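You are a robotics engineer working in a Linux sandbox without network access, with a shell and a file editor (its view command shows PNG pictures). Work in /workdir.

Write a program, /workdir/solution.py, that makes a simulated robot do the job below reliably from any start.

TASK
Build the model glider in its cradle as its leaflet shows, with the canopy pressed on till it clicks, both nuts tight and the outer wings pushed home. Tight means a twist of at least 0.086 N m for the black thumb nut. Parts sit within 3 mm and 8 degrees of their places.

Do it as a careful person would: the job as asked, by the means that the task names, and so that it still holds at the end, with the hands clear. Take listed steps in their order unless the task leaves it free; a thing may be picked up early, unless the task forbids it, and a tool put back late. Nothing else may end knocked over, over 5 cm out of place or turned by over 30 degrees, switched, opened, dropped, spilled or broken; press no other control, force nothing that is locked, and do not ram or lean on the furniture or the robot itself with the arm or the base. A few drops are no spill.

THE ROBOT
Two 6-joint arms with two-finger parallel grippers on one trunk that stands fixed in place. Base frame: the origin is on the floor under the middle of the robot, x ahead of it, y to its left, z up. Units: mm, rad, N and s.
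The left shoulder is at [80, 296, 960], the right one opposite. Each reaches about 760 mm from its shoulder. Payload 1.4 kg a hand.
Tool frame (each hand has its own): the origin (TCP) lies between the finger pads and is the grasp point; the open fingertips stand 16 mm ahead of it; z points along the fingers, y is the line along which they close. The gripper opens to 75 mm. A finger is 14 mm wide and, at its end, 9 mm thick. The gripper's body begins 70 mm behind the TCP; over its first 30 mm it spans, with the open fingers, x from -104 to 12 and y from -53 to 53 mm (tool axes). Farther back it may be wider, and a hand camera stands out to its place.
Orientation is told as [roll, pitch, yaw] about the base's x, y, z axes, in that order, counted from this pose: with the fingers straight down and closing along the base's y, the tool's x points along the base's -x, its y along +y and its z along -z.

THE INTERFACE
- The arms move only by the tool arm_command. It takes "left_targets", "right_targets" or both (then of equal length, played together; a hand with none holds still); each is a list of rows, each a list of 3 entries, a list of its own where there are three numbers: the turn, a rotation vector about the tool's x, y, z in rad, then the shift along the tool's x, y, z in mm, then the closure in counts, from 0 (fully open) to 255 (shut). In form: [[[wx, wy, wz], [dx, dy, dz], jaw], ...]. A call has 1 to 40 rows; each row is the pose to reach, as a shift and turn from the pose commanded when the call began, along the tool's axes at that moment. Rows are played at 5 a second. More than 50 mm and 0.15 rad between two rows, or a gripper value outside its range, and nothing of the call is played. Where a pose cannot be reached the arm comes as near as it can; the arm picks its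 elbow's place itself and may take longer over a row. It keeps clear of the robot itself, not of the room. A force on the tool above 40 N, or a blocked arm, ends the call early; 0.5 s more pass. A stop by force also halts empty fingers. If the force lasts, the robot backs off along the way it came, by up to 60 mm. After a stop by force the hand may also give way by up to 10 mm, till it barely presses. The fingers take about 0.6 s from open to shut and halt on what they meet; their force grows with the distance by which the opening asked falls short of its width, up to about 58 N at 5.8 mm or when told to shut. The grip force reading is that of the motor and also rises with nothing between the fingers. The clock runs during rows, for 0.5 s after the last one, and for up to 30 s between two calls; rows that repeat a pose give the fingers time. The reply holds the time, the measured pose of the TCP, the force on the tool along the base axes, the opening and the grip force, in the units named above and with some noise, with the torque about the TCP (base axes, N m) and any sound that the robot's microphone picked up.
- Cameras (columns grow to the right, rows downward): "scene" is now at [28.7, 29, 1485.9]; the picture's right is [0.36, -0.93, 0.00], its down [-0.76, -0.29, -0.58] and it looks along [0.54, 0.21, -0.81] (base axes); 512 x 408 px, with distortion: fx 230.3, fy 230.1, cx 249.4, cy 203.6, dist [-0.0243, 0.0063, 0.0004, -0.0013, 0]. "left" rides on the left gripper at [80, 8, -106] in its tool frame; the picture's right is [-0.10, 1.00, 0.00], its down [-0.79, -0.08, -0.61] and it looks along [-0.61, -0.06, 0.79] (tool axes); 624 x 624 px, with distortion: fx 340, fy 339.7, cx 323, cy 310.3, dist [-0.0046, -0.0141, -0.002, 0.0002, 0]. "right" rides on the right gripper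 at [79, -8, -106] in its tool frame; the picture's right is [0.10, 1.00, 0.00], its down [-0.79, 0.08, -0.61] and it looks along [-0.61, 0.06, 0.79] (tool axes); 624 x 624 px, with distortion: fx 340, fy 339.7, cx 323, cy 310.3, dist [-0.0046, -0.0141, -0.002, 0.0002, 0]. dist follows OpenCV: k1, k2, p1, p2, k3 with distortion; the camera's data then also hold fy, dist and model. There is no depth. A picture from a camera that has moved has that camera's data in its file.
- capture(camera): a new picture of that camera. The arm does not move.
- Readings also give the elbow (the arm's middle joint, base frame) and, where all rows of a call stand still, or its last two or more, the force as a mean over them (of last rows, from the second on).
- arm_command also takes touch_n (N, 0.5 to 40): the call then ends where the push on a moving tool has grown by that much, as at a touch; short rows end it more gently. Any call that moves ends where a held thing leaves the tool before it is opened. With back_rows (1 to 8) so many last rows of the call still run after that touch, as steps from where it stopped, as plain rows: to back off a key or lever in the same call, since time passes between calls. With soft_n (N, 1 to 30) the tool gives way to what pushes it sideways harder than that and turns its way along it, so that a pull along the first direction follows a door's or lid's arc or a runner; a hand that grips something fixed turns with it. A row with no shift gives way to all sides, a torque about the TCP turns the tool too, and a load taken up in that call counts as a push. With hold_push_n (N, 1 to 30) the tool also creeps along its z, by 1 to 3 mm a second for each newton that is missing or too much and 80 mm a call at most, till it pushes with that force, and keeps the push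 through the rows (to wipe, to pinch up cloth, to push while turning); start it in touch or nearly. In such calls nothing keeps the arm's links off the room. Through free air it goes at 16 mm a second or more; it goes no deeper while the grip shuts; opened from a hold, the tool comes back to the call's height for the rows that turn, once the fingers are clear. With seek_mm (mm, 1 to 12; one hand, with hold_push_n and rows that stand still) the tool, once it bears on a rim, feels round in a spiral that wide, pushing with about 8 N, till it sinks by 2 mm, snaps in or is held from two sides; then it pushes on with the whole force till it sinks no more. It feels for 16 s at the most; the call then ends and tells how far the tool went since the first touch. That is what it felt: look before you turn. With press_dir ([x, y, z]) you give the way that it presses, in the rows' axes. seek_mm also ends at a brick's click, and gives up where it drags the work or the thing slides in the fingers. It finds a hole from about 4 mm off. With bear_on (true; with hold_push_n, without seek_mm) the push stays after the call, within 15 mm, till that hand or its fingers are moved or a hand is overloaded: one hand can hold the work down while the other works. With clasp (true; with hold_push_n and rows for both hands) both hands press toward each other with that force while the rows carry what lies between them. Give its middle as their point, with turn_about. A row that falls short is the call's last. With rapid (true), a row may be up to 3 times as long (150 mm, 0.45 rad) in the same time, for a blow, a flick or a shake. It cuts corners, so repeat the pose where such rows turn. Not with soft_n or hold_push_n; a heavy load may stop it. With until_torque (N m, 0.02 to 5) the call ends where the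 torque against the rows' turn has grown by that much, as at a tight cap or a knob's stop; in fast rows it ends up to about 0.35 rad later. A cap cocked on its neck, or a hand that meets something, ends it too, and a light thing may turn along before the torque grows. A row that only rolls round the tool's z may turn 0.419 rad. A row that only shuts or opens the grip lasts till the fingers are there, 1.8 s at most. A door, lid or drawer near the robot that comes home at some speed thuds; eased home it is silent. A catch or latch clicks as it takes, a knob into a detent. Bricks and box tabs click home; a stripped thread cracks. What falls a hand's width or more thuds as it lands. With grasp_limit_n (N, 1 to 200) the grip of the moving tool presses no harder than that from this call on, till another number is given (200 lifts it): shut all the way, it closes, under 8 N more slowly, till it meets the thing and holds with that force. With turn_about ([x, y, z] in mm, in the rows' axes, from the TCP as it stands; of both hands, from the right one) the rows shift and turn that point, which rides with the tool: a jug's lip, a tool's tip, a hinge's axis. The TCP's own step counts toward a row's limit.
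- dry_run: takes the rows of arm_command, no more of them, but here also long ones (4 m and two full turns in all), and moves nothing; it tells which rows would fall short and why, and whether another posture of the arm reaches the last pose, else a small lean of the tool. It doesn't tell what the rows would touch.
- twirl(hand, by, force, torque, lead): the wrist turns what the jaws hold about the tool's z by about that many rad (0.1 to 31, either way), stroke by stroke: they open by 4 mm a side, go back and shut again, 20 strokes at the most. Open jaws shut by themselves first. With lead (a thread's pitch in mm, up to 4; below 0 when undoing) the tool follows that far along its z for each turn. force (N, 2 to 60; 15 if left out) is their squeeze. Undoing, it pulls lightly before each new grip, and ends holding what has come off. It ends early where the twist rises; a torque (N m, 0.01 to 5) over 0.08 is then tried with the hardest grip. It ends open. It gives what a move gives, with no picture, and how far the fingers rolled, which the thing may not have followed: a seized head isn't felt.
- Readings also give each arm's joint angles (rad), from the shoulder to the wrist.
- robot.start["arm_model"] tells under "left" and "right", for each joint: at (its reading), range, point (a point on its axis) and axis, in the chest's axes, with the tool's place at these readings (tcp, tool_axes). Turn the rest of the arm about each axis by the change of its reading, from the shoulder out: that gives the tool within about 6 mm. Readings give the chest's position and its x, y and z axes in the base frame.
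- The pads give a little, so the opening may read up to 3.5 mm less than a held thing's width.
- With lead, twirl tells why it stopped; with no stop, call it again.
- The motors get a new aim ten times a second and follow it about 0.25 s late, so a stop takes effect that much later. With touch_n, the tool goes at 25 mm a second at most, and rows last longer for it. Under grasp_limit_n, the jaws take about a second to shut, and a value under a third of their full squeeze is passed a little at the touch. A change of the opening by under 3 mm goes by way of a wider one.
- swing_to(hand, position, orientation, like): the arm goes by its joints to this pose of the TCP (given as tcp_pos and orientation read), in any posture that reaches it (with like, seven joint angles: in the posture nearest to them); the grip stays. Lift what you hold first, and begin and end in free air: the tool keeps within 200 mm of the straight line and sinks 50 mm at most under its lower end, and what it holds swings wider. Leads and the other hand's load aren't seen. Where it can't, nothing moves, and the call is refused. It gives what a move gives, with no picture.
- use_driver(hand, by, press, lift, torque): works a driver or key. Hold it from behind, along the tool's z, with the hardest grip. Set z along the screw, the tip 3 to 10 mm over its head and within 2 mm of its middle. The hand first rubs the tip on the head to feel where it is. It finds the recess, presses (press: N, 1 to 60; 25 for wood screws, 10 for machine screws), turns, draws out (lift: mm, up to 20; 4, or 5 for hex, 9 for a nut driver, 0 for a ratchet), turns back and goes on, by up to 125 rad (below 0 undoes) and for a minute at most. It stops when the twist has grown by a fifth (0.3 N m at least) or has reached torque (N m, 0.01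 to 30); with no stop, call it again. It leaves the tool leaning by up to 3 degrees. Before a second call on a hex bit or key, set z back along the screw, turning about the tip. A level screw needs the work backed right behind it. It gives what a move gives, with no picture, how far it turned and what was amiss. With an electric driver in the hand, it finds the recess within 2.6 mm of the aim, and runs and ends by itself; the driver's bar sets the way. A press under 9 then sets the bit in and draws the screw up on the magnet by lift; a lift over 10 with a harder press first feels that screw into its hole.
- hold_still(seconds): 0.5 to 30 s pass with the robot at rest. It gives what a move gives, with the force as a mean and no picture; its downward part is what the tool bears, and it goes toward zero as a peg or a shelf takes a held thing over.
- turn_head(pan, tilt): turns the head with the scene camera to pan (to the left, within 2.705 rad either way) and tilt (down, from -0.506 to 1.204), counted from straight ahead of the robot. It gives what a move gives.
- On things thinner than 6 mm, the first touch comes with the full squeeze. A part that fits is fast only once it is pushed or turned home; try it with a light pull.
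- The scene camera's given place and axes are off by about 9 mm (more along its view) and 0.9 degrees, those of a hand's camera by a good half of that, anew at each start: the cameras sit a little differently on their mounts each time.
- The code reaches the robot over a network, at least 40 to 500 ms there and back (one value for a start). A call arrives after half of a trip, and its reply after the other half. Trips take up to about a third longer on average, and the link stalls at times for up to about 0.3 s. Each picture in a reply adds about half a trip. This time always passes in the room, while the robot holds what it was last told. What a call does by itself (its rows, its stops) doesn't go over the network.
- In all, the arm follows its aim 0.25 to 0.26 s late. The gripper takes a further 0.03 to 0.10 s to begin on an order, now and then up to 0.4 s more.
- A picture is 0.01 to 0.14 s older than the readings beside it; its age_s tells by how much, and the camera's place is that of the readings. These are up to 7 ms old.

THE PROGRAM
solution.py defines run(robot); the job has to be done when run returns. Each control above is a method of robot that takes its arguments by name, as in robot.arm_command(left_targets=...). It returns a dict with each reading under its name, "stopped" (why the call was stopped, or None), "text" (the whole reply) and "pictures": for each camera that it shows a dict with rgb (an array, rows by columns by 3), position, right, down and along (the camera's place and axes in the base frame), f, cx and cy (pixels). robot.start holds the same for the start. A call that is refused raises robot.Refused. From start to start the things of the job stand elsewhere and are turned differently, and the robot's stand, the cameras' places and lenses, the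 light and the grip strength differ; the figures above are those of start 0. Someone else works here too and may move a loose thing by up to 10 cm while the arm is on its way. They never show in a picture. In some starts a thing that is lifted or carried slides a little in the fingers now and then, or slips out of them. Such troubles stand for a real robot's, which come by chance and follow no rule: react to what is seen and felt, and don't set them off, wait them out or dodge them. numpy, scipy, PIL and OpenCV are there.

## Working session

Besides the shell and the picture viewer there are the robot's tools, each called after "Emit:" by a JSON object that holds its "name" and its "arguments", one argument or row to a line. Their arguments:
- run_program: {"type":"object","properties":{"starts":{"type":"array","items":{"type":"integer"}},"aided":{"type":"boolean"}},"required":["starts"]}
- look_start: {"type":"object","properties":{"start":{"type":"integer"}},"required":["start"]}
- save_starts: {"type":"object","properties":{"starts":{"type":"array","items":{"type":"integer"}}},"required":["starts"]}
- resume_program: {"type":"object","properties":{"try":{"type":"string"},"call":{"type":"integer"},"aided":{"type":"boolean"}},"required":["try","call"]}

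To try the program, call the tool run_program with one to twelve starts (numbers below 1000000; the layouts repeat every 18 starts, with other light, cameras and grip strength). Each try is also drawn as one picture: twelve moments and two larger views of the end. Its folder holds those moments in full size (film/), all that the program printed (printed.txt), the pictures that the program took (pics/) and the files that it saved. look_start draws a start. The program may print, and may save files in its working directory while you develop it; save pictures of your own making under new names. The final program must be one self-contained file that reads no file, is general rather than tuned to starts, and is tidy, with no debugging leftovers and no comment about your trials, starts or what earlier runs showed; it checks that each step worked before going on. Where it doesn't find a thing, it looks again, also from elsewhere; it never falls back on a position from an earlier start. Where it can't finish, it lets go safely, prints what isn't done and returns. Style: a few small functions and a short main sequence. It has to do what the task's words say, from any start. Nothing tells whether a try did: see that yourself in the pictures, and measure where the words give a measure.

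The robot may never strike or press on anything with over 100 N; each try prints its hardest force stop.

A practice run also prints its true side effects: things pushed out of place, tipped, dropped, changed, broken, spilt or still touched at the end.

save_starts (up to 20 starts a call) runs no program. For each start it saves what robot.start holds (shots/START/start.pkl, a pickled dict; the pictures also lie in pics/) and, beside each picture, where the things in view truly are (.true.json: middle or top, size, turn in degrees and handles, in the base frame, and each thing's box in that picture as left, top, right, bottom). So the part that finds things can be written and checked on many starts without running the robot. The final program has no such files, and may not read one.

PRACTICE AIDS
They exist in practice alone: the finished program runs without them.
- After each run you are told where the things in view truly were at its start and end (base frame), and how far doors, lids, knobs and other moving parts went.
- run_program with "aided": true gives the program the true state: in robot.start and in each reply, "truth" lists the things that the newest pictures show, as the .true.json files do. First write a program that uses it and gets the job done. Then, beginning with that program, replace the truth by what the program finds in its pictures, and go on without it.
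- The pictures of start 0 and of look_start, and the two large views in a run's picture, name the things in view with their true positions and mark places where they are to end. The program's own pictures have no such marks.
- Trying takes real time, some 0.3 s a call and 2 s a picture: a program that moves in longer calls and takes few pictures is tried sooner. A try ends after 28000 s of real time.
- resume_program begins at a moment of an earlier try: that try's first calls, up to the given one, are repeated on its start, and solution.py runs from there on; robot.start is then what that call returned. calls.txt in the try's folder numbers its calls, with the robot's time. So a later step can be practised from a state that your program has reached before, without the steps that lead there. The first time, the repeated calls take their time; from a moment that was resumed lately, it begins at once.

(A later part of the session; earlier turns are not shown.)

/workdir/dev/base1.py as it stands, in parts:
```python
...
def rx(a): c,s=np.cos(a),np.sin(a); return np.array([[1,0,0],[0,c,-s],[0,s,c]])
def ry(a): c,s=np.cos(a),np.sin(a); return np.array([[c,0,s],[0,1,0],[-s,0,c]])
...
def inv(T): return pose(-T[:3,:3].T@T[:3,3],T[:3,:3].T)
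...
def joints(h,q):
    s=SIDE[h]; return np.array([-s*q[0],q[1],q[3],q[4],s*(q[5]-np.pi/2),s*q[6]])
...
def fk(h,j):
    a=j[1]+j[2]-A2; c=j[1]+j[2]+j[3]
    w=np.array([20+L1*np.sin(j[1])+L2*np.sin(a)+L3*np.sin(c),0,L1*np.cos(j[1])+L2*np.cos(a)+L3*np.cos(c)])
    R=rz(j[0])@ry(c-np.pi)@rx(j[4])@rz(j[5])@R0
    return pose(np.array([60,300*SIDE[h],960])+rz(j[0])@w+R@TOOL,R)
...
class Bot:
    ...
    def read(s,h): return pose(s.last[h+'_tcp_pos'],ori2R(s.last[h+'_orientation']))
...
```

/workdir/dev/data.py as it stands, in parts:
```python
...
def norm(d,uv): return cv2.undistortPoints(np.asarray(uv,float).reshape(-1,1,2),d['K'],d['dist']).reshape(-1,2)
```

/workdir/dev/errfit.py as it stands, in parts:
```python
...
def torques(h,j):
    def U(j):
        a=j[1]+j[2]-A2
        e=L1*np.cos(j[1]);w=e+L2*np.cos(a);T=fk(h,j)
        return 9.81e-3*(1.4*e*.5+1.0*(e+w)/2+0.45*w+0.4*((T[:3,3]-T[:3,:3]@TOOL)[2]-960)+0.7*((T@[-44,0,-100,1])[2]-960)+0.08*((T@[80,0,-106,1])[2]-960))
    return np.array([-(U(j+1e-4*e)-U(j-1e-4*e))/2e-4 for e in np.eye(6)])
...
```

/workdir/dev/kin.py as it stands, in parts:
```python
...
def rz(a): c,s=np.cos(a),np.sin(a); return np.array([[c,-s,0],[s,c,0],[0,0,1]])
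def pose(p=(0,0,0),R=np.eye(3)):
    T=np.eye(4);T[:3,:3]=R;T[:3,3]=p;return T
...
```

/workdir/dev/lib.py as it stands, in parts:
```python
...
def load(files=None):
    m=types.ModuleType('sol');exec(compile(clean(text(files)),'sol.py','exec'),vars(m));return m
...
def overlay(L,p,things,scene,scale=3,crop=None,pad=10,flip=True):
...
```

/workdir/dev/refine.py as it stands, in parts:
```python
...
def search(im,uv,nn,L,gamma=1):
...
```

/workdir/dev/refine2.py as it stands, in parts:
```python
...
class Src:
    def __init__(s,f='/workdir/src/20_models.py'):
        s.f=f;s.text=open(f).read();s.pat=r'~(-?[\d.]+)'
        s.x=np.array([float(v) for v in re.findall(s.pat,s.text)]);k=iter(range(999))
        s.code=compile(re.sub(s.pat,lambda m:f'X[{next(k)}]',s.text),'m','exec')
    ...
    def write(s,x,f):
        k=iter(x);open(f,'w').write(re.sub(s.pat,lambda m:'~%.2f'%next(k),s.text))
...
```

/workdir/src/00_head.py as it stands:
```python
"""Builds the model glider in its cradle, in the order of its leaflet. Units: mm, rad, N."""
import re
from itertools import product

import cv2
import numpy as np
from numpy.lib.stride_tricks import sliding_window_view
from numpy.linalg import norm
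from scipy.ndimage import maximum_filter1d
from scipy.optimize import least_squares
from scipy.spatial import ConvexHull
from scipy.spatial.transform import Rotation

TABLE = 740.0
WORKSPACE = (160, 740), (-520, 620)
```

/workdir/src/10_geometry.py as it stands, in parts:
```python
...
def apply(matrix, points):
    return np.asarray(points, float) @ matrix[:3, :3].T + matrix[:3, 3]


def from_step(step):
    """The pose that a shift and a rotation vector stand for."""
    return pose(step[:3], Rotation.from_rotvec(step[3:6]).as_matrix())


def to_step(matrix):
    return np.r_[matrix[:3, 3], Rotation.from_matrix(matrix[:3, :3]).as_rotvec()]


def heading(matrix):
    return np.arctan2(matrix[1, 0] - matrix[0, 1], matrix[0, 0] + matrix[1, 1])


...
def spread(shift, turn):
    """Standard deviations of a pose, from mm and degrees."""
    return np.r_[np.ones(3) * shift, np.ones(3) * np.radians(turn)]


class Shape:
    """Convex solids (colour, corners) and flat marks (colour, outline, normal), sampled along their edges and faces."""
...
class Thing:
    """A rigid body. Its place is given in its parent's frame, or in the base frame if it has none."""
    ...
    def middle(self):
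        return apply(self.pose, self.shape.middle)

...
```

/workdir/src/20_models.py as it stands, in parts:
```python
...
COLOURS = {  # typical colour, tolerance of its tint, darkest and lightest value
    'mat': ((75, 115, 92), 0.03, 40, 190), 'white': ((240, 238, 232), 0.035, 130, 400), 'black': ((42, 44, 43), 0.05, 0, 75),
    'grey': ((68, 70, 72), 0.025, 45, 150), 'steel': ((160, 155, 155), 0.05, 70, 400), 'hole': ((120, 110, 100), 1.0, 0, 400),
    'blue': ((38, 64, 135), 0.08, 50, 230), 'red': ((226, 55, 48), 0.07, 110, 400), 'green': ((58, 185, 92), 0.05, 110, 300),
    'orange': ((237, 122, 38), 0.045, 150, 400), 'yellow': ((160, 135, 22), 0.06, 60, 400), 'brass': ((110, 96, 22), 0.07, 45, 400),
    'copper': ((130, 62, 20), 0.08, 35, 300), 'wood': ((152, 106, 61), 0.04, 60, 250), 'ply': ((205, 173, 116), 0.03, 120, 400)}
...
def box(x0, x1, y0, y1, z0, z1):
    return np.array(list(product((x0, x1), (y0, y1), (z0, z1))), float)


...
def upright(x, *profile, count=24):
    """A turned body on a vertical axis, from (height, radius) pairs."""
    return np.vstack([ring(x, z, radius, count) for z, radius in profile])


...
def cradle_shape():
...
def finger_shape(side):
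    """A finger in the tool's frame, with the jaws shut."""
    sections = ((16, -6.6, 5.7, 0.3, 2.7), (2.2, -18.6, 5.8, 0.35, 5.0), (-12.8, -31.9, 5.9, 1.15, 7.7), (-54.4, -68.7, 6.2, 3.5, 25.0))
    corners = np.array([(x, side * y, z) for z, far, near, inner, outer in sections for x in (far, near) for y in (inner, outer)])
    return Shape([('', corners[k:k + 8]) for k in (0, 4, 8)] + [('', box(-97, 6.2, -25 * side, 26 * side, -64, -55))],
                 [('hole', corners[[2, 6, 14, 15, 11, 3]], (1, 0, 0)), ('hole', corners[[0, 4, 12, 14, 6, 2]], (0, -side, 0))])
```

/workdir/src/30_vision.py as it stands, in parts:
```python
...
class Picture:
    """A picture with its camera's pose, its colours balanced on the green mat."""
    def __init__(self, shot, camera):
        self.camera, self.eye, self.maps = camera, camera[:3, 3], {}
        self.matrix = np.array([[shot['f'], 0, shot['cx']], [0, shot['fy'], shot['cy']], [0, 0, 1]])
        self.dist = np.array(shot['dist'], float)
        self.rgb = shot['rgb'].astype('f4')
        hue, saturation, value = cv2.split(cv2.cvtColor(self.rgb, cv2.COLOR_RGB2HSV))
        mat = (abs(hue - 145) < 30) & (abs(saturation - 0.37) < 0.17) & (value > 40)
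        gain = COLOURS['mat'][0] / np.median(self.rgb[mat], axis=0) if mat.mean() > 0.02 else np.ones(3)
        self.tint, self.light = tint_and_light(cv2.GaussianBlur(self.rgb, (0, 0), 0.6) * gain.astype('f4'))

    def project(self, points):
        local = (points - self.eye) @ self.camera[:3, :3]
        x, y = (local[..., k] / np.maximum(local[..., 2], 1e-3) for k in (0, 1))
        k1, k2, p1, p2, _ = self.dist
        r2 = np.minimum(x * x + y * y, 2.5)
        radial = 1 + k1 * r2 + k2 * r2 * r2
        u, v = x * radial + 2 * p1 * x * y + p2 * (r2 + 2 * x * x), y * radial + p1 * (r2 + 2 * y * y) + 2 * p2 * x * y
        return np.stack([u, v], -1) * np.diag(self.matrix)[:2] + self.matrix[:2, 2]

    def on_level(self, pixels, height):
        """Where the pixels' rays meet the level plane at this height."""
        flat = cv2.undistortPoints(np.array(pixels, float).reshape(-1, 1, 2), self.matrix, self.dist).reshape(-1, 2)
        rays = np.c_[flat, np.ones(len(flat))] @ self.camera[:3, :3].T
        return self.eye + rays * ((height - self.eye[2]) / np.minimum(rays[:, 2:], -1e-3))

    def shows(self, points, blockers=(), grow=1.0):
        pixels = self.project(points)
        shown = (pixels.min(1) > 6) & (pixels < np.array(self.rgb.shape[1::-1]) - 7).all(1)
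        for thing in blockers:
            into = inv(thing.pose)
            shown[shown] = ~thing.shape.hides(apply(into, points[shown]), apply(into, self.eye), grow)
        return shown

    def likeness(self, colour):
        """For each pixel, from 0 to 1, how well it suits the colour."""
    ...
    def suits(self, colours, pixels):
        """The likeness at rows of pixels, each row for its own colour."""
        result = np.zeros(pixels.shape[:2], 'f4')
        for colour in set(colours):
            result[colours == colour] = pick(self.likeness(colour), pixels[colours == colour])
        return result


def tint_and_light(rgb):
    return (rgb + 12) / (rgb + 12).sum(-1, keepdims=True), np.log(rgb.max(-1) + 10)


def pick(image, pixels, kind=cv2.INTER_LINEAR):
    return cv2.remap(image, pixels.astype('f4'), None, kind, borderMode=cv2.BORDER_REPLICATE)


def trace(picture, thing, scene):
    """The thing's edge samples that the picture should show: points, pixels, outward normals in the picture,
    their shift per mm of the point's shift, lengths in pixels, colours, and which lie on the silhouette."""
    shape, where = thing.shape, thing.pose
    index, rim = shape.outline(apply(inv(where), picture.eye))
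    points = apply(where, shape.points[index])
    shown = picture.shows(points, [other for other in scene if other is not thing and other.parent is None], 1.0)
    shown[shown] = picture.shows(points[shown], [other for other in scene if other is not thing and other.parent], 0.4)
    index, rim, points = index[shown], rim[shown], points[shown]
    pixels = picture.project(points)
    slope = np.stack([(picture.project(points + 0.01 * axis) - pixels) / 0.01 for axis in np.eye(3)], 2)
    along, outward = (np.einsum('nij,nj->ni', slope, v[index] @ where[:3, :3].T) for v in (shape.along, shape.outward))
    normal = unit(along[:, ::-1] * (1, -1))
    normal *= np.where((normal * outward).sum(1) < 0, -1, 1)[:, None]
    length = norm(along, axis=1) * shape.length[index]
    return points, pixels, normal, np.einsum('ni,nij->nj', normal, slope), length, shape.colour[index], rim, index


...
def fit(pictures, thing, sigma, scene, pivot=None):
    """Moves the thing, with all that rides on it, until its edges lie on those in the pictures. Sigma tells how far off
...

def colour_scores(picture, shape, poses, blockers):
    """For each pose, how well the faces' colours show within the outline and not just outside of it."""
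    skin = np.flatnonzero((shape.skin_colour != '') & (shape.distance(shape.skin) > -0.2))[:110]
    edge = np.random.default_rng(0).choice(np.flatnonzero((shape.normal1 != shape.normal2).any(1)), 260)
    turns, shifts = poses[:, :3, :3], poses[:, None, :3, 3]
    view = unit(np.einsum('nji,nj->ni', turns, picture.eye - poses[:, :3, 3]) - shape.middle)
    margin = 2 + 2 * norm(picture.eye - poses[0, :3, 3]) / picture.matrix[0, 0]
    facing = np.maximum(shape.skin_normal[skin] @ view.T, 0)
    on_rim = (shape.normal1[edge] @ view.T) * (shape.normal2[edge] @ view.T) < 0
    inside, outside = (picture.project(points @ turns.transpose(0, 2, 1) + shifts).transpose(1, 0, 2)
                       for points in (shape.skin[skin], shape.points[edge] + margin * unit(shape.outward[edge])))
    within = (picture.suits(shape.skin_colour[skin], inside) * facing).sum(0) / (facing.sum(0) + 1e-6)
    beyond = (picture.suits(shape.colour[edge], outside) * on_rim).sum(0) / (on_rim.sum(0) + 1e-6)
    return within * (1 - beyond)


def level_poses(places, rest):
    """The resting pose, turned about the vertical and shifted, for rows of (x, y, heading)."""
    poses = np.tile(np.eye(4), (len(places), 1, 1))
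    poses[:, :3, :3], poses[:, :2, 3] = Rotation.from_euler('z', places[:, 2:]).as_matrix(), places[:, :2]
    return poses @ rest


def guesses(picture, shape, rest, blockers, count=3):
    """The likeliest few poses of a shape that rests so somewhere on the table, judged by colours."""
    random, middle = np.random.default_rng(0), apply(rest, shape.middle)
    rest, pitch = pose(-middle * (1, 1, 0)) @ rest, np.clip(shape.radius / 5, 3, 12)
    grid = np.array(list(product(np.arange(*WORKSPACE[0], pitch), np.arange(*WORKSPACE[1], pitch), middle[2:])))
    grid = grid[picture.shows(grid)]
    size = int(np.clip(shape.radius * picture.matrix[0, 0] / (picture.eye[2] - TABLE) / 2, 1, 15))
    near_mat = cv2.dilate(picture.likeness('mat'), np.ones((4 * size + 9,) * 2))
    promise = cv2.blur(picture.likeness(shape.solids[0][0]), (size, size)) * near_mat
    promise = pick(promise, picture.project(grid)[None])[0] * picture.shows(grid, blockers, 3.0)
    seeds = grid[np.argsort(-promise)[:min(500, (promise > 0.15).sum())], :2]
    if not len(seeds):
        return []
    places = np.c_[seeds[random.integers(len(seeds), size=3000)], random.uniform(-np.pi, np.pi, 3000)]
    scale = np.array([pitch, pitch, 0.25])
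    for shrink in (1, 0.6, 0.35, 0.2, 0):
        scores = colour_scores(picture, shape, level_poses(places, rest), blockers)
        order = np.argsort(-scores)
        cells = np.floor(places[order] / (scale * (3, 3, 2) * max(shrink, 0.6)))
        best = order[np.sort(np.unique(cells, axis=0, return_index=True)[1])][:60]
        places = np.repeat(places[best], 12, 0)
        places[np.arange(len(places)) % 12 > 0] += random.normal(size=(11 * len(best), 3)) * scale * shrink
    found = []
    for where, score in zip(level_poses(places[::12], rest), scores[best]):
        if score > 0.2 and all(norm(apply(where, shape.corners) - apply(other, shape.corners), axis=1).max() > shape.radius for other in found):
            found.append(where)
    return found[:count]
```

View /tmp/m1.png

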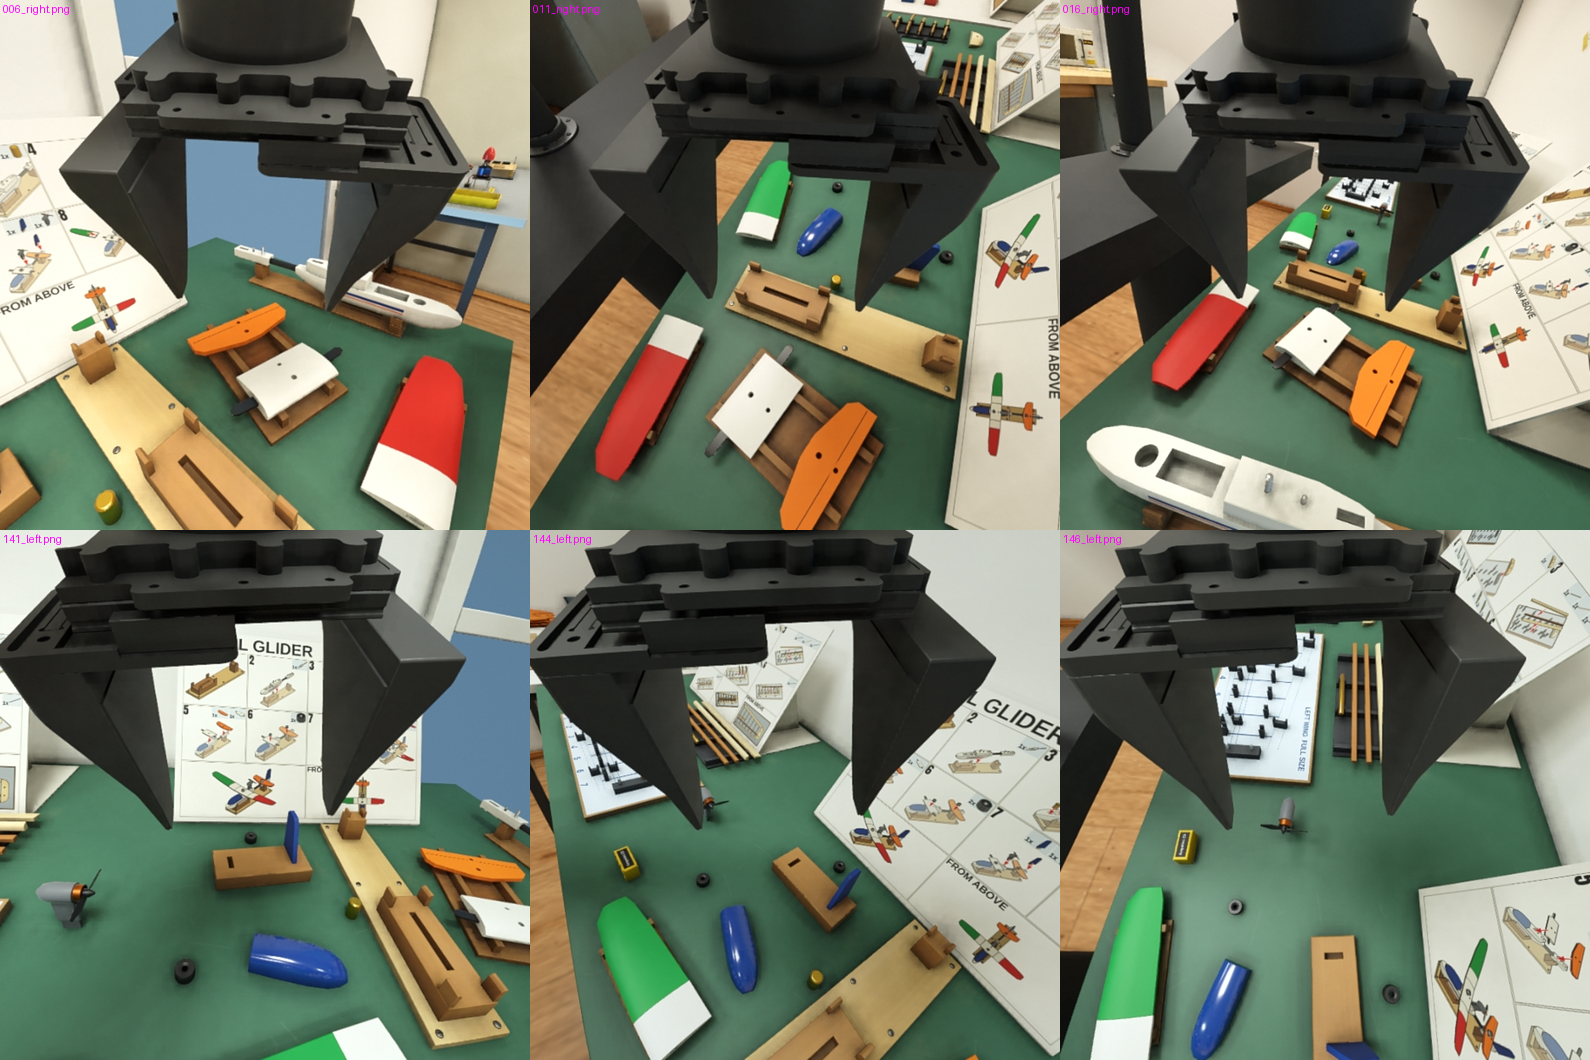

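```bash
cd /workdir; cat > dev/truth.py <<'E'
"""true poses (my part frames) from truth lists"""
import json,numpy as np
from kin import *
from scipy.spatial.transform import Rotation as Rot
NAMES={'white fuselage':('fuselage',(-58.0,0,0),9),'brass nose weight':('weight',(0,0,0),0),'yellow flight battery':('battery',(0,0,0),0),'white wing centre':('centre',(0,0,0),0),'orange tailplane':('tailplane',(0,0,0),0),
'grey motor pod':('pod',(-3.6,0,0),0),'blue fin':('fin',(-8.8,0,0),11),'red outer wing':('red',(0,85,0),0),'green outer wing':('green',(0,-85,0),0),'blue canopy':('canopy',(0,0,0),0),'black thumb nut':('nut',(0,0,0),0)}
def convert(things):
    out={}
    for t in things:
        a=rz(np.radians(t['yaw']+90));c=t['centre']
        if t['name'] in NAMES:
            n,off,dz=NAMES[t['name']]
            if n in out: n+='2'
            out[n]=pose([c[0],c[1],t['foot_top_z'][0]+dz],a)@pose(off)
        else: out[t['name']]=pose([c[0],c[1],t['foot_top_z'][0]],a)
    return out
def things(s): return json.load(open(f'/workdir/shots/{s}/pics/000_scene.true.json'))['things']
def layout(s): return convert(things(s))
E
cd dev; python3 -c "
from truth import *
import pickle
np.set_printoptions(precision=1,suppress=True,linewidth=200)
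for t in things(0)[12:]: print({k:v for k,v in t.items() if k!='box'})
for s in range(18):
    T=layout(s); print(s,' '.join('%s(%d,%d,%d)'%(k[:4],v[0,3],v[1,3],np.degrees(np.arctan2(v[1,0],v[0,0]))) for k,v in T.items() if 'holder' not in k))
print(pickle.load(open('cal14.pkl','rb')).reshape(-1,6))
"
```

```text
{'name': "green wing's holder", 'centre': [377.0, 274.0, 749.0], 'size': [120.0, 60.0, 18.0], 'yaw': -92.0, 'tilt': 0, 'foot_top_z': [740.0, 758.0]}
{'name': "red wing's holder", 'centre': [388.0, -11.0, 749.0], 'size': [120.0, 60.0, 18.0], 'yaw': -91.0, 'tilt': 0, 'foot_top_z': [740.0, 758.0]}
{'name': 'fin holder', 'centre': [621.0, 233.0, 750.0], 'size': [120.0, 50.0, 20.0], 'yaw': -75.0, 'tilt': 0, 'foot_top_z': [740.0, 760.0]}
{'name': 'fuselage holder', 'centre': [512.0, -175.0, 756.0], 'size': [52.0, 250.0, 32.0], 'yaw': -95.0, 'tilt': 0, 'foot_top_z': [740.0, 772.0]}
0 fuse(448,-169,-5) weig(495,285,41) batt(510,197,-100) cent(520,-14,-3) tail(607,-18,-3) pod(455,191,-179) fin(631,193,14) red(389,61,-1) gree(374,201,-2) cano(401,446,106) nut(469,450,104) nut2(508,415,1)
1 fuse(463,-230,-2) weig(381,431,-66) batt(353,62,67) cent(497,-81,-9) tail(583,-94,-9) pod(498,214,144) fin(624,151,8) red(361,2,-6) gree(406,111,26) cano(476,383,137) nut(620,378,13) nut2(587,294,18)
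2 fuse(419,-388,4) weig(514,49,22) batt(487,6,-164) cent(484,-225,3) tail(571,-220,3) pod(631,180,10) fin(598,-6,3) red(368,-128,-2) gree(392,30,7) cano(501,163,10) nut(507,241,-120) nut2(574,133,6) wing(439,530,0)
3 fuse(506,-290,5) weig(570,287,14) batt(556,383,-163) cent(519,-110,-26) tail(597,-149,-26) pod(459,329,-20) fin(570,107,29) red(417,-34,-14) gree(351,106,-23) cano(384,375,-99) nut(670,345,23) nut2(618,270,43) wing(439,630,0)
4 fuse(381,-263,-2) weig(564,231,38) batt(383,397,156) cent(451,-117,-9) tail(537,-130,-9) pod(441,156,113) fin(568,91,8) red(355,0,-7) gree(310,139,-11) cano(568,313,122) nut(346,343,-140) nut2(472,-16,105)
5 fuse(432,-220,-6) weig(348,143,95) batt(425,400,104) cent(454,-93,34) tail(527,-45,34) pod(477,200,33) fin(562,156,-2) red(306,21,-4) gree(380,177,3) cano(557,455,-157) nut(589,389,94) nut2(513,348,-6)
6 fuse(524,-175,-1) weig(281,402,-21) batt(413,336,151) cent(472,-1,-21) tail(553,-33,-21) pod(400,185,176) fin(493,212,-12) red(314,71,0) gree(314,155,6) cano(600,487,157) nut(359,454,99) nut2(473,400,29)
7 fuse(472,-275,2) weig(467,200,-54) batt(565,270,7) cent(488,-71,4) tail(575,-64,4) pod(366,54,-170) fin(561,119,26) red(399,-23,-11) gree(386,129,-7) cano(492,361,-3) nut(644,223,32) nut2(654,266,-16) wing(439,630,0)
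8 fuse(544,-285,2) weig(516,86,-24) batt(338,65,-170) cent(480,-95,14) tail(564,-73,14) pod(634,360,-16) fin(486,176,4) red(379,-61,-2) gree(383,98,11) cano(421,355,37) nut(566,371,-21) nut2(563,138,21) wing(439,630,0) bras(577,630,0)
9 fuse(375,-316,0) weig(403,164,123) batt(501,342,-177) cent(468,-125,-33) tail(541,-173,-33) pod(468,115,-46) fin(562,53,-6) red(349,-102,-14) gree(330,52,0) cano(381,315,103) nut(399,224,-140) nut2(439,210,35) wing(389,580,0)
10 fuse(505,-136,0) weig(350,182,-14) batt(490,267,129) cent(433,0,17) tail(516,25,17) pod(437,191,-161) fin(550,215,0) red(306,97,8) gree(311,260,-33) cano(597,490,-169) nut(515,428,100) nut2(544,365,155)
11 fuse(396,-325,2) weig(265,281,-160) batt(394,262,-47) cent(453,-125,-25) tail(532,-162,-25) pod(423,84,38) fin(575,56,10) red(311,-79,-2) gree(334,44,2) cano(466,193,-17) nut(449,276,22) nut2(499,256,-35)
12 fuse(564,-356,2) weig(522,228,101) batt(358,183,-84) cent(492,-166,-12) tail(577,-184,-12) pod(526,97,-147) fin(623,27,2) red(390,-167,-4) gree(399,-34,-3) cano(440,225,106) nut(531,170,103) nut2(587,223,28) wing(439,530,0)
13 fuse(363,-328,-1) weig(527,124,-66) batt(394,190,-90) cent(481,-203,31) tail(556,-159,31) pod(438,30,6) fin(592,51,4) red(367,-67,-29) gree(314,75,-4) cano(301,312,-81) nut(522,286,-2) nut2(606,216,-31)
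14 fuse(376,-372,5) weig(412,-18,125) batt(278,230,95) cent(380,-193,-14) tail(464,-216,-14) pod(410,274,-94) fin(487,37,6) red(251,-146,4) gree(276,5,9) cano(359,57,74) nut(357,161,-75) nut2(546,84,-112) wing(339,530,0)
15 fuse(430,-310,-6) weig(357,287,-95) batt(229,343,-117) cent(424,-180,3) tail(511,-175,3) pod(390,115,107) fin(490,78,0) red(280,-84,14) gree(270,29,-11) cano(465,264,-152) nut(381,235,-140) nut2(558,64,-121) wing(339,580,0)
16 fuse(454,-340,6) weig(377,37,-170) batt(427,347,176) cent(403,-159,-35) tail(475,-209,-35) pod(467,99,52) fin(507,38,2) red(257,-60,0) gree(281,113,-1) cano(388,134,88) nut(451,170,-25) nut2(558,113,179)
17 fuse(441,-372,-1) weig(359,180,147) batt(565,170,-118) cent(481,-203,11) tail(566,-187,11) pod(580,258,-75) fin(565,30,3) red(382,-154,-1) gree(370,-16,0) cano(459,164,62) nut(496,259,-114) nut2(491,65,-26) wing(439,530,0) bras(577,530,0)
[[  7.3   0.  -31.4  -0.    0.    9.5]
 [ -3.    4.   -8.4   3.2  13.4 -12.6]
 [-20.2  -3.1   1.3  29.3  23.5  12.4]
 [ -4.1  -2.8   3.1   5.4   9.2  -6.2]
 [ -9.4  -3.3   1.    6.5   4.5  11.9]
 [ -0.    0.8   1.1   6.8  -3.6  -1. ]
 [ -0.   -6.4   2.3   2.1   2.    3.1]]
```

```bash
cd /workdir; python3 - <<'E'
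import re
t=open('src/30_vision.py').read()
t=t.replace("promise = pick(promise, picture.project(grid)[None])[0] * picture.shows(grid, blockers, 3.0)",
"promise = promise[tuple(picture.project(grid).round().astype(int).T[::-1])] * picture.shows(grid, blockers, 3.0)")
open('src/30_vision.py','w').write(t)
E
cat > /tmp/s2.py <<'E'
import sys,time,pickle; sys.path.insert(0,'/workdir/dev')
import lib,numpy as np,cv2
from scipy.spatial.transform import Rotation as Rot
L=lib.load(30);S=L.cradle_shape();ims=[];out={}
for s in range(18):
    st=pickle.load(open(f'/workdir/shots/{s}/start.pkl','rb'));sh=st['pictures']['scene']
    cam=L.pose(sh['position'],Rot.from_matrix(np.array([sh['right'],sh['down'],sh['along']]).T).as_matrix())
    p=L.Picture(sh,cam);t0=time.time();G=L.guesses(p,S,L.pose([0,0,740]),[]);o='';B=[]
    for g in G:
        c0=L.colour_scores(p,S,g[None],[])[0]
        t=L.Thing('c',S,g);q=L.fit([p],t,np.r_[6,6,1,.01,.01,.05],[t]);B.append((q,t))
        o+=' | c%.2f q%.2f (%d,%d,%.0f)'%(c0,q,t.pose[0,3],t.pose[1,3],np.degrees(L.heading(t.pose)))
    print(s,'%.1fs'%(time.time()-t0),o)
    if B:
        t=max(B,key=lambda b:b[0])[1];out[s]=t.pose;c=p.project(t.middle[None])[0]
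        ims.append(lib.overlay(L,p,[t],[t],2,[c[0]-65,c[1]-65,c[0]+65,c[1]+65],flip=False)[:256,:256])
while len(ims)%6: ims.append(ims[0]*0)
cv2.imwrite('/tmp/m1.png',np.vstack([np.hstack(ims[i:i+6]) for i in range(0,len(ims),6)])[...,::-1]);pickle.dump(out,open('/tmp/cr.pkl','wb'))
E
python3 /tmp/s2.py
```

```text
0 1.1s  | c0.47 q0.88 (472,139,-1) | c0.44 q0.59 (627,138,179) | c0.38 q0.28 (532,130,-141)
1 1.0s  | c0.46 q0.82 (447,81,0) | c0.41 q0.47 (534,81,-180) | c0.33 q0.41 (718,83,-180)
2 0.9s  | c0.53 q0.90 (472,-68,-0) | c0.47 q0.57 (623,-69,180)
3 1.1s  | c0.52 q0.86 (451,34,1) | c0.47 q0.53 (607,36,-179) | c0.39 q0.28 (526,165,-48)
4 1.0s  | c0.49 q0.83 (412,37,0) | c0.45 q0.51 (564,37,-180)
5 1.1s  | c0.53 q0.84 (409,72,-1) | c0.49 q0.52 (544,69,179) | c0.39 q0.29 (225,414,-96)
6 1.0s  | c0.51 q0.87 (409,137,-1) | c0.47 q0.57 (559,135,179)
7 1.1s  | c0.53 q0.85 (459,36,-0) | c0.46 q0.47 (612,27,175) | c0.43 q0.28 (530,182,-51)
8 1.3s  | c0.54 q0.84 (460,16,-0) | c0.47 q0.48 (631,14,180) | c0.40 q0.27 (198,-415,85)
9 1.0s  | c0.52 q0.85 (404,-16,0) | c0.43 q0.48 (556,-15,-180) | c0.39 q0.33 (224,-310,-90)
10 1.2s  | c0.48 q0.86 (399,122,-1) | c0.45 q0.58 (551,120,179) | c0.39 q0.30 (541,282,-76)
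11 1.0s  | c0.51 q0.89 (421,-5,-0) | c0.45 q0.47 (553,-5,180) | c0.39 q0.28 (605,-11,-150)
12 1.1s  | c0.51 q0.87 (460,-62,-0) | c0.43 q0.48 (592,-63,180) | c0.41 q0.30 (637,101,-81)
13 0.9s  | c0.55 q0.90 (405,-15,0) | c0.47 q0.52 (557,-13,-180)
14 1.1s  | c0.54 q0.88 (368,-61,0) | c0.47 q0.47 (517,-66,178) | c0.45 q0.30 (494,116,-67)
15 1.3s  | c0.54 q0.87 (364,-9,-0) | c0.47 q0.38 (513,-19,177) | c0.43 q0.24 (511,153,-75)
16 1.0s  | c0.55 q0.87 (349,-24,-0) | c0.48 q0.33 (485,-40,174)
17 1.4s  | c0.55 q0.92 (454,-62,0) | c0.46 q0.42 (605,-68,178) | c0.43 q0.27 (557,112,-64)
```

View /tmp/m1.png

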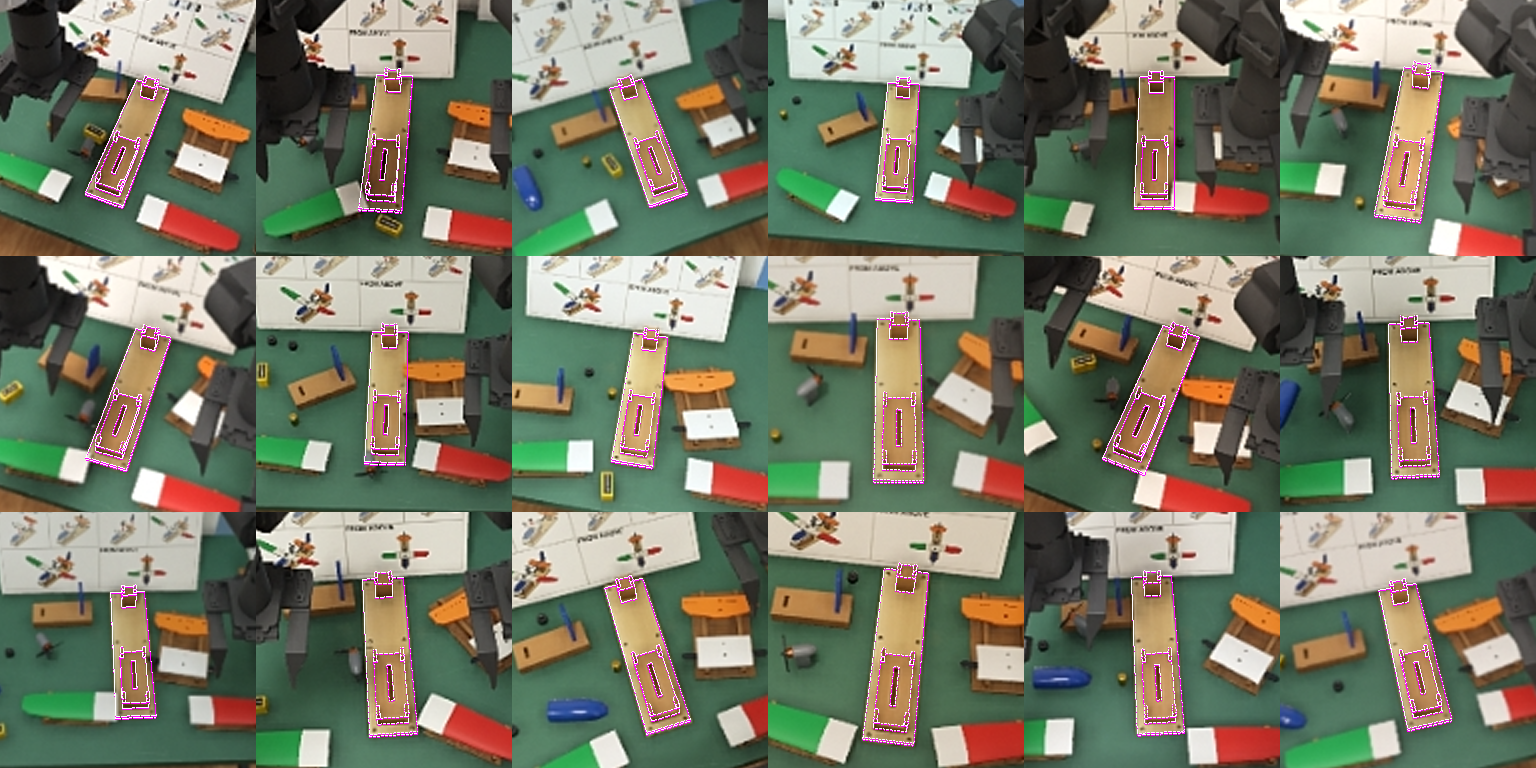

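```bash
cd /workdir; python3 - <<'E'
t=open('src/30_vision.py').read()
t=t.replace("""        self.tint, self.light = tint_and_light(cv2.GaussianBlur(self.rgb, (0, 0), 0.6) * gain.astype('f4'))
""","""        self.tint, self.light = tint_and_light(cv2.GaussianBlur(self.rgb, (0, 0), 0.6) * gain.astype('f4'))
        self.free = np.pad(np.ones(np.array(mat.shape) - 12, 'u1'), 6)

    def cover(self, things):
        \"\"\"Leaves out the part of the picture that these things take up.\"\"\"
        for thing in things:
            for _, corners in thing.shape.solids:
                outline = cv2.convexHull(self.project(apply(thing.pose, corners)).clip(-3000, 3000).round().astype('i4'))
                cv2.fillConvexPoly(self.free, outline, 0)
                cv2.polylines(self.free, [outline], True, 0, 6)
""")
t=t.replace("""        pixels = self.project(points)
        shown = (pixels.min(1) > 6) & (pixels < np.array(self.rgb.shape[1::-1]) - 7).all(1)
""","""        shown = self.is_free(self.project(points))
""")
t=t.replace("""    def on_level(self, pixels, height):
        \"\"\"Where the pixels' rays meet the level plane at this height.\"\"\"
        flat = cv2.undistortPoints(np.array(pixels, float).reshape(-1, 1, 2), self.matrix, self.dist).reshape(-1, 2)
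        rays = np.c_[flat, np.ones(len(flat))] @ self.camera[:3, :3].T
        return self.eye + rays * ((height - self.eye[2]) / np.minimum(rays[:, 2:], -1e-3))

""","""    def is_free(self, pixels):
        at = np.clip(pixels.round(), 0, np.array(self.free.shape[::-1]) - 1).astype(int)
        return self.free[at[..., 1], at[..., 0]] > 0

""")
t=t.replace("""    shown = picture.shows(points, [other for other in scene if other is not thing and other.parent is None], 1.0)
    shown[shown] = picture.shows(points[shown], [other for other in scene if other is not thing and other.parent], 0.4)
""","""    shown = picture.shows(points, [other for other in scene if other is not thing])
""")
t=t.replace("def shows(self, points, blockers=(), grow=1.0):","def shows(self, points, blockers=(), grow=0.4):")
t=t.replace("def colour_scores(picture, shape, poses, blockers):","def colour_scores(picture, shape, poses):")
t=t.replace("""    within = (picture.suits(shape.skin_colour[skin], inside) * facing).sum(0) / (facing.sum(0) + 1e-6)
    beyond = (picture.suits(shape.colour[edge], outside) * on_rim).sum(0) / (on_rim.sum(0) + 1e-6)
    return within * (1 - beyond)
""","""    within = np.where(picture.is_free(inside), picture.suits(shape.skin_colour[skin], inside), 0.3)
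    beyond = np.where(picture.is_free(outside), picture.suits(shape.colour[edge], outside), 0.3)
    return (within * facing).sum(0) / (facing.sum(0) + 1e-6) * (1 - (beyond * on_rim).sum(0) / (on_rim.sum(0) + 1e-6))
""")
t=t.replace("colour_scores(picture, shape, level_poses(places, rest), blockers)","colour_scores(picture, shape, level_poses(places, rest))")
t=t.replace("picture.likeness(shape.solids[0][0])","picture.likeness(max(COLOURS, key=list(shape.skin_colour).count))")
t=t.replace("""def tint_and_light(rgb):""","""def camera_pose(shot):
    return pose(shot['position'], Rotation.from_matrix(np.c_[shot['right'], shot['down'], shot['along']]).as_matrix())


def tint_and_light(rgb):""")
open('src/30_vision.py','w').write(t)
t=open('src/20_models.py').read()
t+='''

def hand_shape():
    """The gripper's body, the wrist and the camera on its stalk, in the tool's frame."""
    camera = apply(pose((80, 0, -106), ry(-0.66)), box(-15, 15, -24, 24, -28, 0))
    return Shape([('', box(-104, 12, -53, 53, -100, -62)), ('', upright(-44, (-200, 70), (-125, 70), (-100, 35), count=8)),
                  ('', camera), ('', box(0, 85, -20, 20, -140, -112))])
'''
open('src/20_models.py','w').write(t)
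E
cat > src/40_arm.py <<'E'
# ---------------------------------------------------------------- arms

DOWN = np.diag([-1.0, 1, -1])
LINKS, ELBOW_BEND, WRIST_TO_TCP = np.array([264, np.hypot(245, 60), 74]), np.arctan2(60, 245), np.array([44, 0, 166.35])
LOWEST, HIGHEST = np.array([-2.5, -1.5, 0.4, -1.536, -1.536, -2.059]), np.array([2.5, 2.059, 3.05, 1.536, 1.536, 2.059])
# What the readings miss: the shoulder's shift, the joints' offsets, their flex and play under load, and the tool's seat.
ERROR_SPREAD = np.r_[20, 20, 5, 0.05, 0.012, 0.012, 0.03, 0.03, 0.03, 0.002, 0.002, 0.005, 0.005, [0.002] * 3, spread(0.7, 0.4)]
USUAL_ERRORS = np.r_[np.zeros(9), 0.001, 0.001, 0.006, 0.002, [0.002] * 3, np.zeros(6)]


class Trouble(Exception):
    """A step has not gone as it should."""


def link_ends(joints):
    """Radius and height of the elbow, of the forearm's end and of the wrist, from the shoulder."""
    slopes = np.cumsum(joints[1:4]) - (0, ELBOW_BEND, ELBOW_BEND * 0)
    return 20 + np.cumsum(LINKS * np.sin(slopes)), np.cumsum(LINKS * np.cos(slopes))


def forward(joints):
    radius, height = link_ends(joints)
    turn = rz(joints[0]) @ ry(joints[1:4].sum() - np.pi) @ rx(joints[4]) @ rz(joints[5]) @ DOWN
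    return pose(rz(joints[0]) @ (radius[2], 0, height[2]) + turn @ WRIST_TO_TCP, turn)


def inverse(tool):
    """The joints for a pose of the tool. Out of reach, the elbow comes out beyond its limit."""
    x, y, z = tool[:3, 3] - tool[:3, :3] @ WRIST_TO_TCP
    azimuth = np.arctan2(y, x)
    turn = rz(-azimuth) @ tool[:3, :3] @ DOWN
    slope = np.pi + np.arctan2(turn[0, 2], turn[2, 2])
    radius, height = np.hypot(x, y) - 20 - LINKS[2] * np.sin(slope), z - LINKS[2] * np.cos(slope)
    stretch = (radius ** 2 + height ** 2 - LINKS[0] ** 2 - LINKS[1] ** 2) / (2 * LINKS[0] * LINKS[1])
    bend = np.arccos(max(stretch, -1)) if stretch < 1 else 1 - stretch
    shoulder = np.arctan2(radius, height) - np.arctan2(LINKS[1] * np.sin(bend), LINKS[0] + LINKS[1] * np.cos(bend))
    elbow = bend + ELBOW_BEND
    return np.array([azimuth, shoulder, elbow, slope - shoulder - elbow, np.arcsin(np.clip(-turn[1, 2], -1, 1)), np.arctan2(turn[1, 0], turn[1, 1])])


def leeway(joints):
    return min((joints - LOWEST).min(), (HIGHEST - joints).min())


def deflection(joints, errors):
    """How far the links stand from the joints' readings."""
    (elbow, forearm, wrist), slope = link_ends(joints)[0], joints[1:4].sum()
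    hand = wrist + 66 * np.sin(slope) * np.cos(joints[4])
    load = 0.01 * np.array([1.2 * elbow + forearm + 1.2 * hand, forearm + 1.2 * hand - 2.2 * elbow,
                            1.2 * (hand - forearm), 55 * np.sin(joints[4]) * np.cos(slope)])
    return errors[3:9] + np.r_[0, errors[9:13] * load, 0] + np.r_[0, errors[13:16] * np.tanh(load[[0, 2, 3]] / 0.05), 0, 0][[0, 1, 5, 2, 3, 4]]


def separation(one, other, lever=100):
    """The distance between two poses in mm, a turn counted at the end of a lever."""
    return norm(to_step(inv(one) @ other) * (1, 1, 1, lever, lever, lever))


class Arm(Thing):
    """An arm with its hand and camera. Its pose is that of the fingers, corrected for what the readings miss."""

    def __init__(self, robot, name, side):
        super().__init__(name, hand_shape())
        self.robot, self.side, self.shoulder = robot, side, pose((60, 300 * side, 960))
        self.errors, self.sightings, self.jaw, self.load = USUAL_ERRORS.copy(), [], 0, None
        self.fingers = {side: Thing('finger', finger_shape(side), parent=self) for side in (1, -1)}
        self.take(robot.start)
        self.aim = self.joints
        self.mount = self.rated_mount = inv(self.shoulder @ forward(self.joints)) @ camera_pose(robot.start['pictures'][name])

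    def tool(self, joints, errors=None):
        errors = self.errors if errors is None else errors
        return pose(errors[:3]) @ self.shoulder @ forward(joints + deflection(joints, errors)) @ from_step(errors[16:])

    def solve(self, tool):
        """The joints' readings at which the fingers truly have this pose."""
        links = inverse(inv(pose(self.errors[:3]) @ self.shoulder) @ tool @ from_step(-self.errors[16:]))
        return links - deflection(links - self.errors[3:9], self.errors)

    def take(self, reply):
        turn = Rotation.from_euler('xyz', reply[self.name + '_orientation']).as_matrix() @ DOWN
        self.read(pose(reply[self.name + '_tcp_pos'], turn))
        self.width, self.force = reply[self.name + '_width'], np.array(reply[self.name + '_wrist_force'])
        for side, finger in self.fingers.items():
            finger.place = pose((0, side * self.width / 2, 0))
        return reply

    def read(self, reading):
        self.joints = inverse(inv(self.shoulder) @ reading)
        self.place = self.tool(self.joints)

    def look(self):
        shot = self.robot.capture(camera=self.name)['pictures'][self.name]
        self.read(camera_pose(shot) @ inv(self.rated_mount))
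        picture = Picture(shot, self.pose @ self.mount)
        picture.shot, picture.joints = shot, self.joints
        picture.cover([self, *self.fingers.values()])
        return picture

    def find_fingers(self, shots):
        """Finds how the camera sits on the hand, from pictures of the open fingers."""
        pictures = [Picture(shot, self.mount) for shot in shots]
        one = Thing('finger', self.fingers[1].shape, self.fingers[1].place)
        other = Thing('finger', self.fingers[-1].shape, inv(one.place) @ self.fingers[-1].place, one)
        for shift in (5, 1):
            fit(pictures, one, spread(shift, 0.4), [one, other], self.mount)
        self.mount = self.fingers[1].place @ inv(one.pose) @ self.mount

    def calibrate(self, landmark):
        """Finds the errors that best explain where the camera has seen a fixed landmark."""
        def misses(scaled):
            errors = USUAL_ERRORS + scaled * ERROR_SPREAD
            seen = [to_step(inv(landmark) @ self.tool(joints, errors) @ self.mount @ sighting) for joints, sighting in self.sightings]
            return np.r_[(np.array(seen) / spread(0.5, 0.15)).ravel(), scaled]
        scaled = least_squares(misses, (self.errors - USUAL_ERRORS) / ERROR_SPREAD, max_nfev=8).x
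        self.errors = USUAL_ERRORS + scaled * ERROR_SPREAD
        self.place = self.tool(self.joints)

    def play(self, path, **options):
        """Commands the joints through the path. After an early stop the command is taken to be where the arm is."""
        for first in range(0, len(path), 40):
            part, origin, lag = path[first:first + 40], inv(forward(self.aim)), self.aim - self.joints
            rows = [[step[3:].tolist(), step[:3].tolist(), self.jaw] for step in (to_step(origin @ forward(joints)) for joints in part)]
            reply = self.take(self.robot.arm_command(**{self.name + '_targets': rows}, **options))
            short = re.search(r'as far as the arm can: row (\d+)', reply['text'])
            self.aim = part[int(short[1]) - 1] if short else self.joints + lag if reply['stopped'] else part[-1]
            if short or (reply['stopped'] and not options):
                raise Trouble(f'the {self.name} arm was held up')
        return reply

    def steps_to(self, start, end, stride=40):
        """Evenly spaced joints from start to end, near enough to each other for rows."""
        sweep = sum(separation(forward(a), forward(b), 330) for a, b in pairwise(np.linspace(start, end, 5)))
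        return list(np.linspace(start, end, int(1.2 * sweep / stride) + 2)[1:])

    def follow(self, corners):
        """Moves through these joints' readings, in free air."""
        lag = np.clip(self.aim - self.joints, -0.015, 0.015)
        aims = [self.aim, *np.clip(np.array(corners) + lag, LOWEST + 0.005, HIGHEST - 0.005)]
        self.play([joints for start, end in pairwise(aims) for joints in self.steps_to(start, end)])

    def line_to(self, goal, stride, **options):
        """Moves the fingers straight to the goal."""
        step, lag = to_step(inv(self.pose) @ goal), self.aim - self.joints
        shares = np.linspace(0, 1, int(separation(self.pose, goal, 330) / stride) + 2)[1:]
        path = [self.solve(self.pose @ from_step(share * step)) + lag for share in shares]
        if min(map(leeway, path)) < 0:
            raise Trouble(f'the {self.name} arm cannot reach that far')
        return self.play(path, **options)

    def settle(self, goal, within=0.5, tries=6):
        """Moves to the goal, and makes up for the joints' friction until the readings agree."""
        for _ in range(tries):
            if separation(self.pose, goal, 30) < within:
                break
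            self.line_to(goal, 15)

    def open_to(self, width, **options):
        self.jaw = int(np.clip(round(255 * (1 - width / 75)), 0, 255))
        return self.play([self.aim] * 2, **options)

    def renew_aim(self):
        """Sets the command outright, which rows only ever change by steps."""
        self.aim = self.joints + np.clip(self.aim - self.joints, -0.015, 0.015)
        tool = self.shoulder @ forward(self.aim)
        turn = Rotation.from_matrix(tool[:3, :3] @ DOWN).as_euler('xyz')
        self.take(self.robot.swing_to(hand=self.name, position=tool[:3, 3].tolist(), orientation=turn.tolist()))
E
sed -i 's/from itertools import product/from itertools import pairwise, product/' src/00_head.py; python3 --version
python3 - <<'E'
import sys; sys.path.insert(0,'/workdir/dev')
import lib,kin,errfit,numpy as np
np.set_printoptions(precision=3,suppress=True)
L=lib.load(40)
for j in ([.3,.5,1.5,.6,.4,-.7],[-.3,.9,.8,.3,-.6,.7],[0,.1,1.7,1.34,0.1,0]):
    j=np.array(j);T=kin.fk('left',j)
    e=np.zeros(22);e[9:13]=1
    print(np.abs(L.pose([60,300,960])@L.forward(j)-T).max(),L.inverse(L.forward(j))-j,errfit.torques('left',j),L.deflection(j,e))
E
python3 -c "
import json
for s in range(18):
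    print([ (t['size'],t['tilt']) for t in json.load(open(f'/workdir/shots/{s}/pics/000_scene.true.json'))['things'] if 'pod' in t['name'] or 'jig' in t['name']])
" | sort | uniq -c
```

```text
Python 3.13.15
0.0 [ 0.  0.  0. -0. -0.  0.] [-0.     9.915  5.781  0.604 -0.217  0.057] [ 0.    11.268  6.284  0.834 -0.184  0.   ]
0.0 [ 0. -0.  0. -0.  0.  0.] [-0.    13.087  6.331  1.093  0.14  -0.074] [ 0.    14.628  6.917  1.402  0.129  0.   ]
1.1368683772161603e-13 [ 0. -0.  0.  0.  0.  0.] [-0.     6.036  5.175 -0.095 -0.05   0.01 ] [ 0.     7.128  5.552  0.003 -0.055  0.   ]
      9 [([60.0, 51.0, 58.0], 0), ([374.0, 192.0, 47.0], 0)]
      9 [([60.0, 51.0, 58.0], 0)]
```

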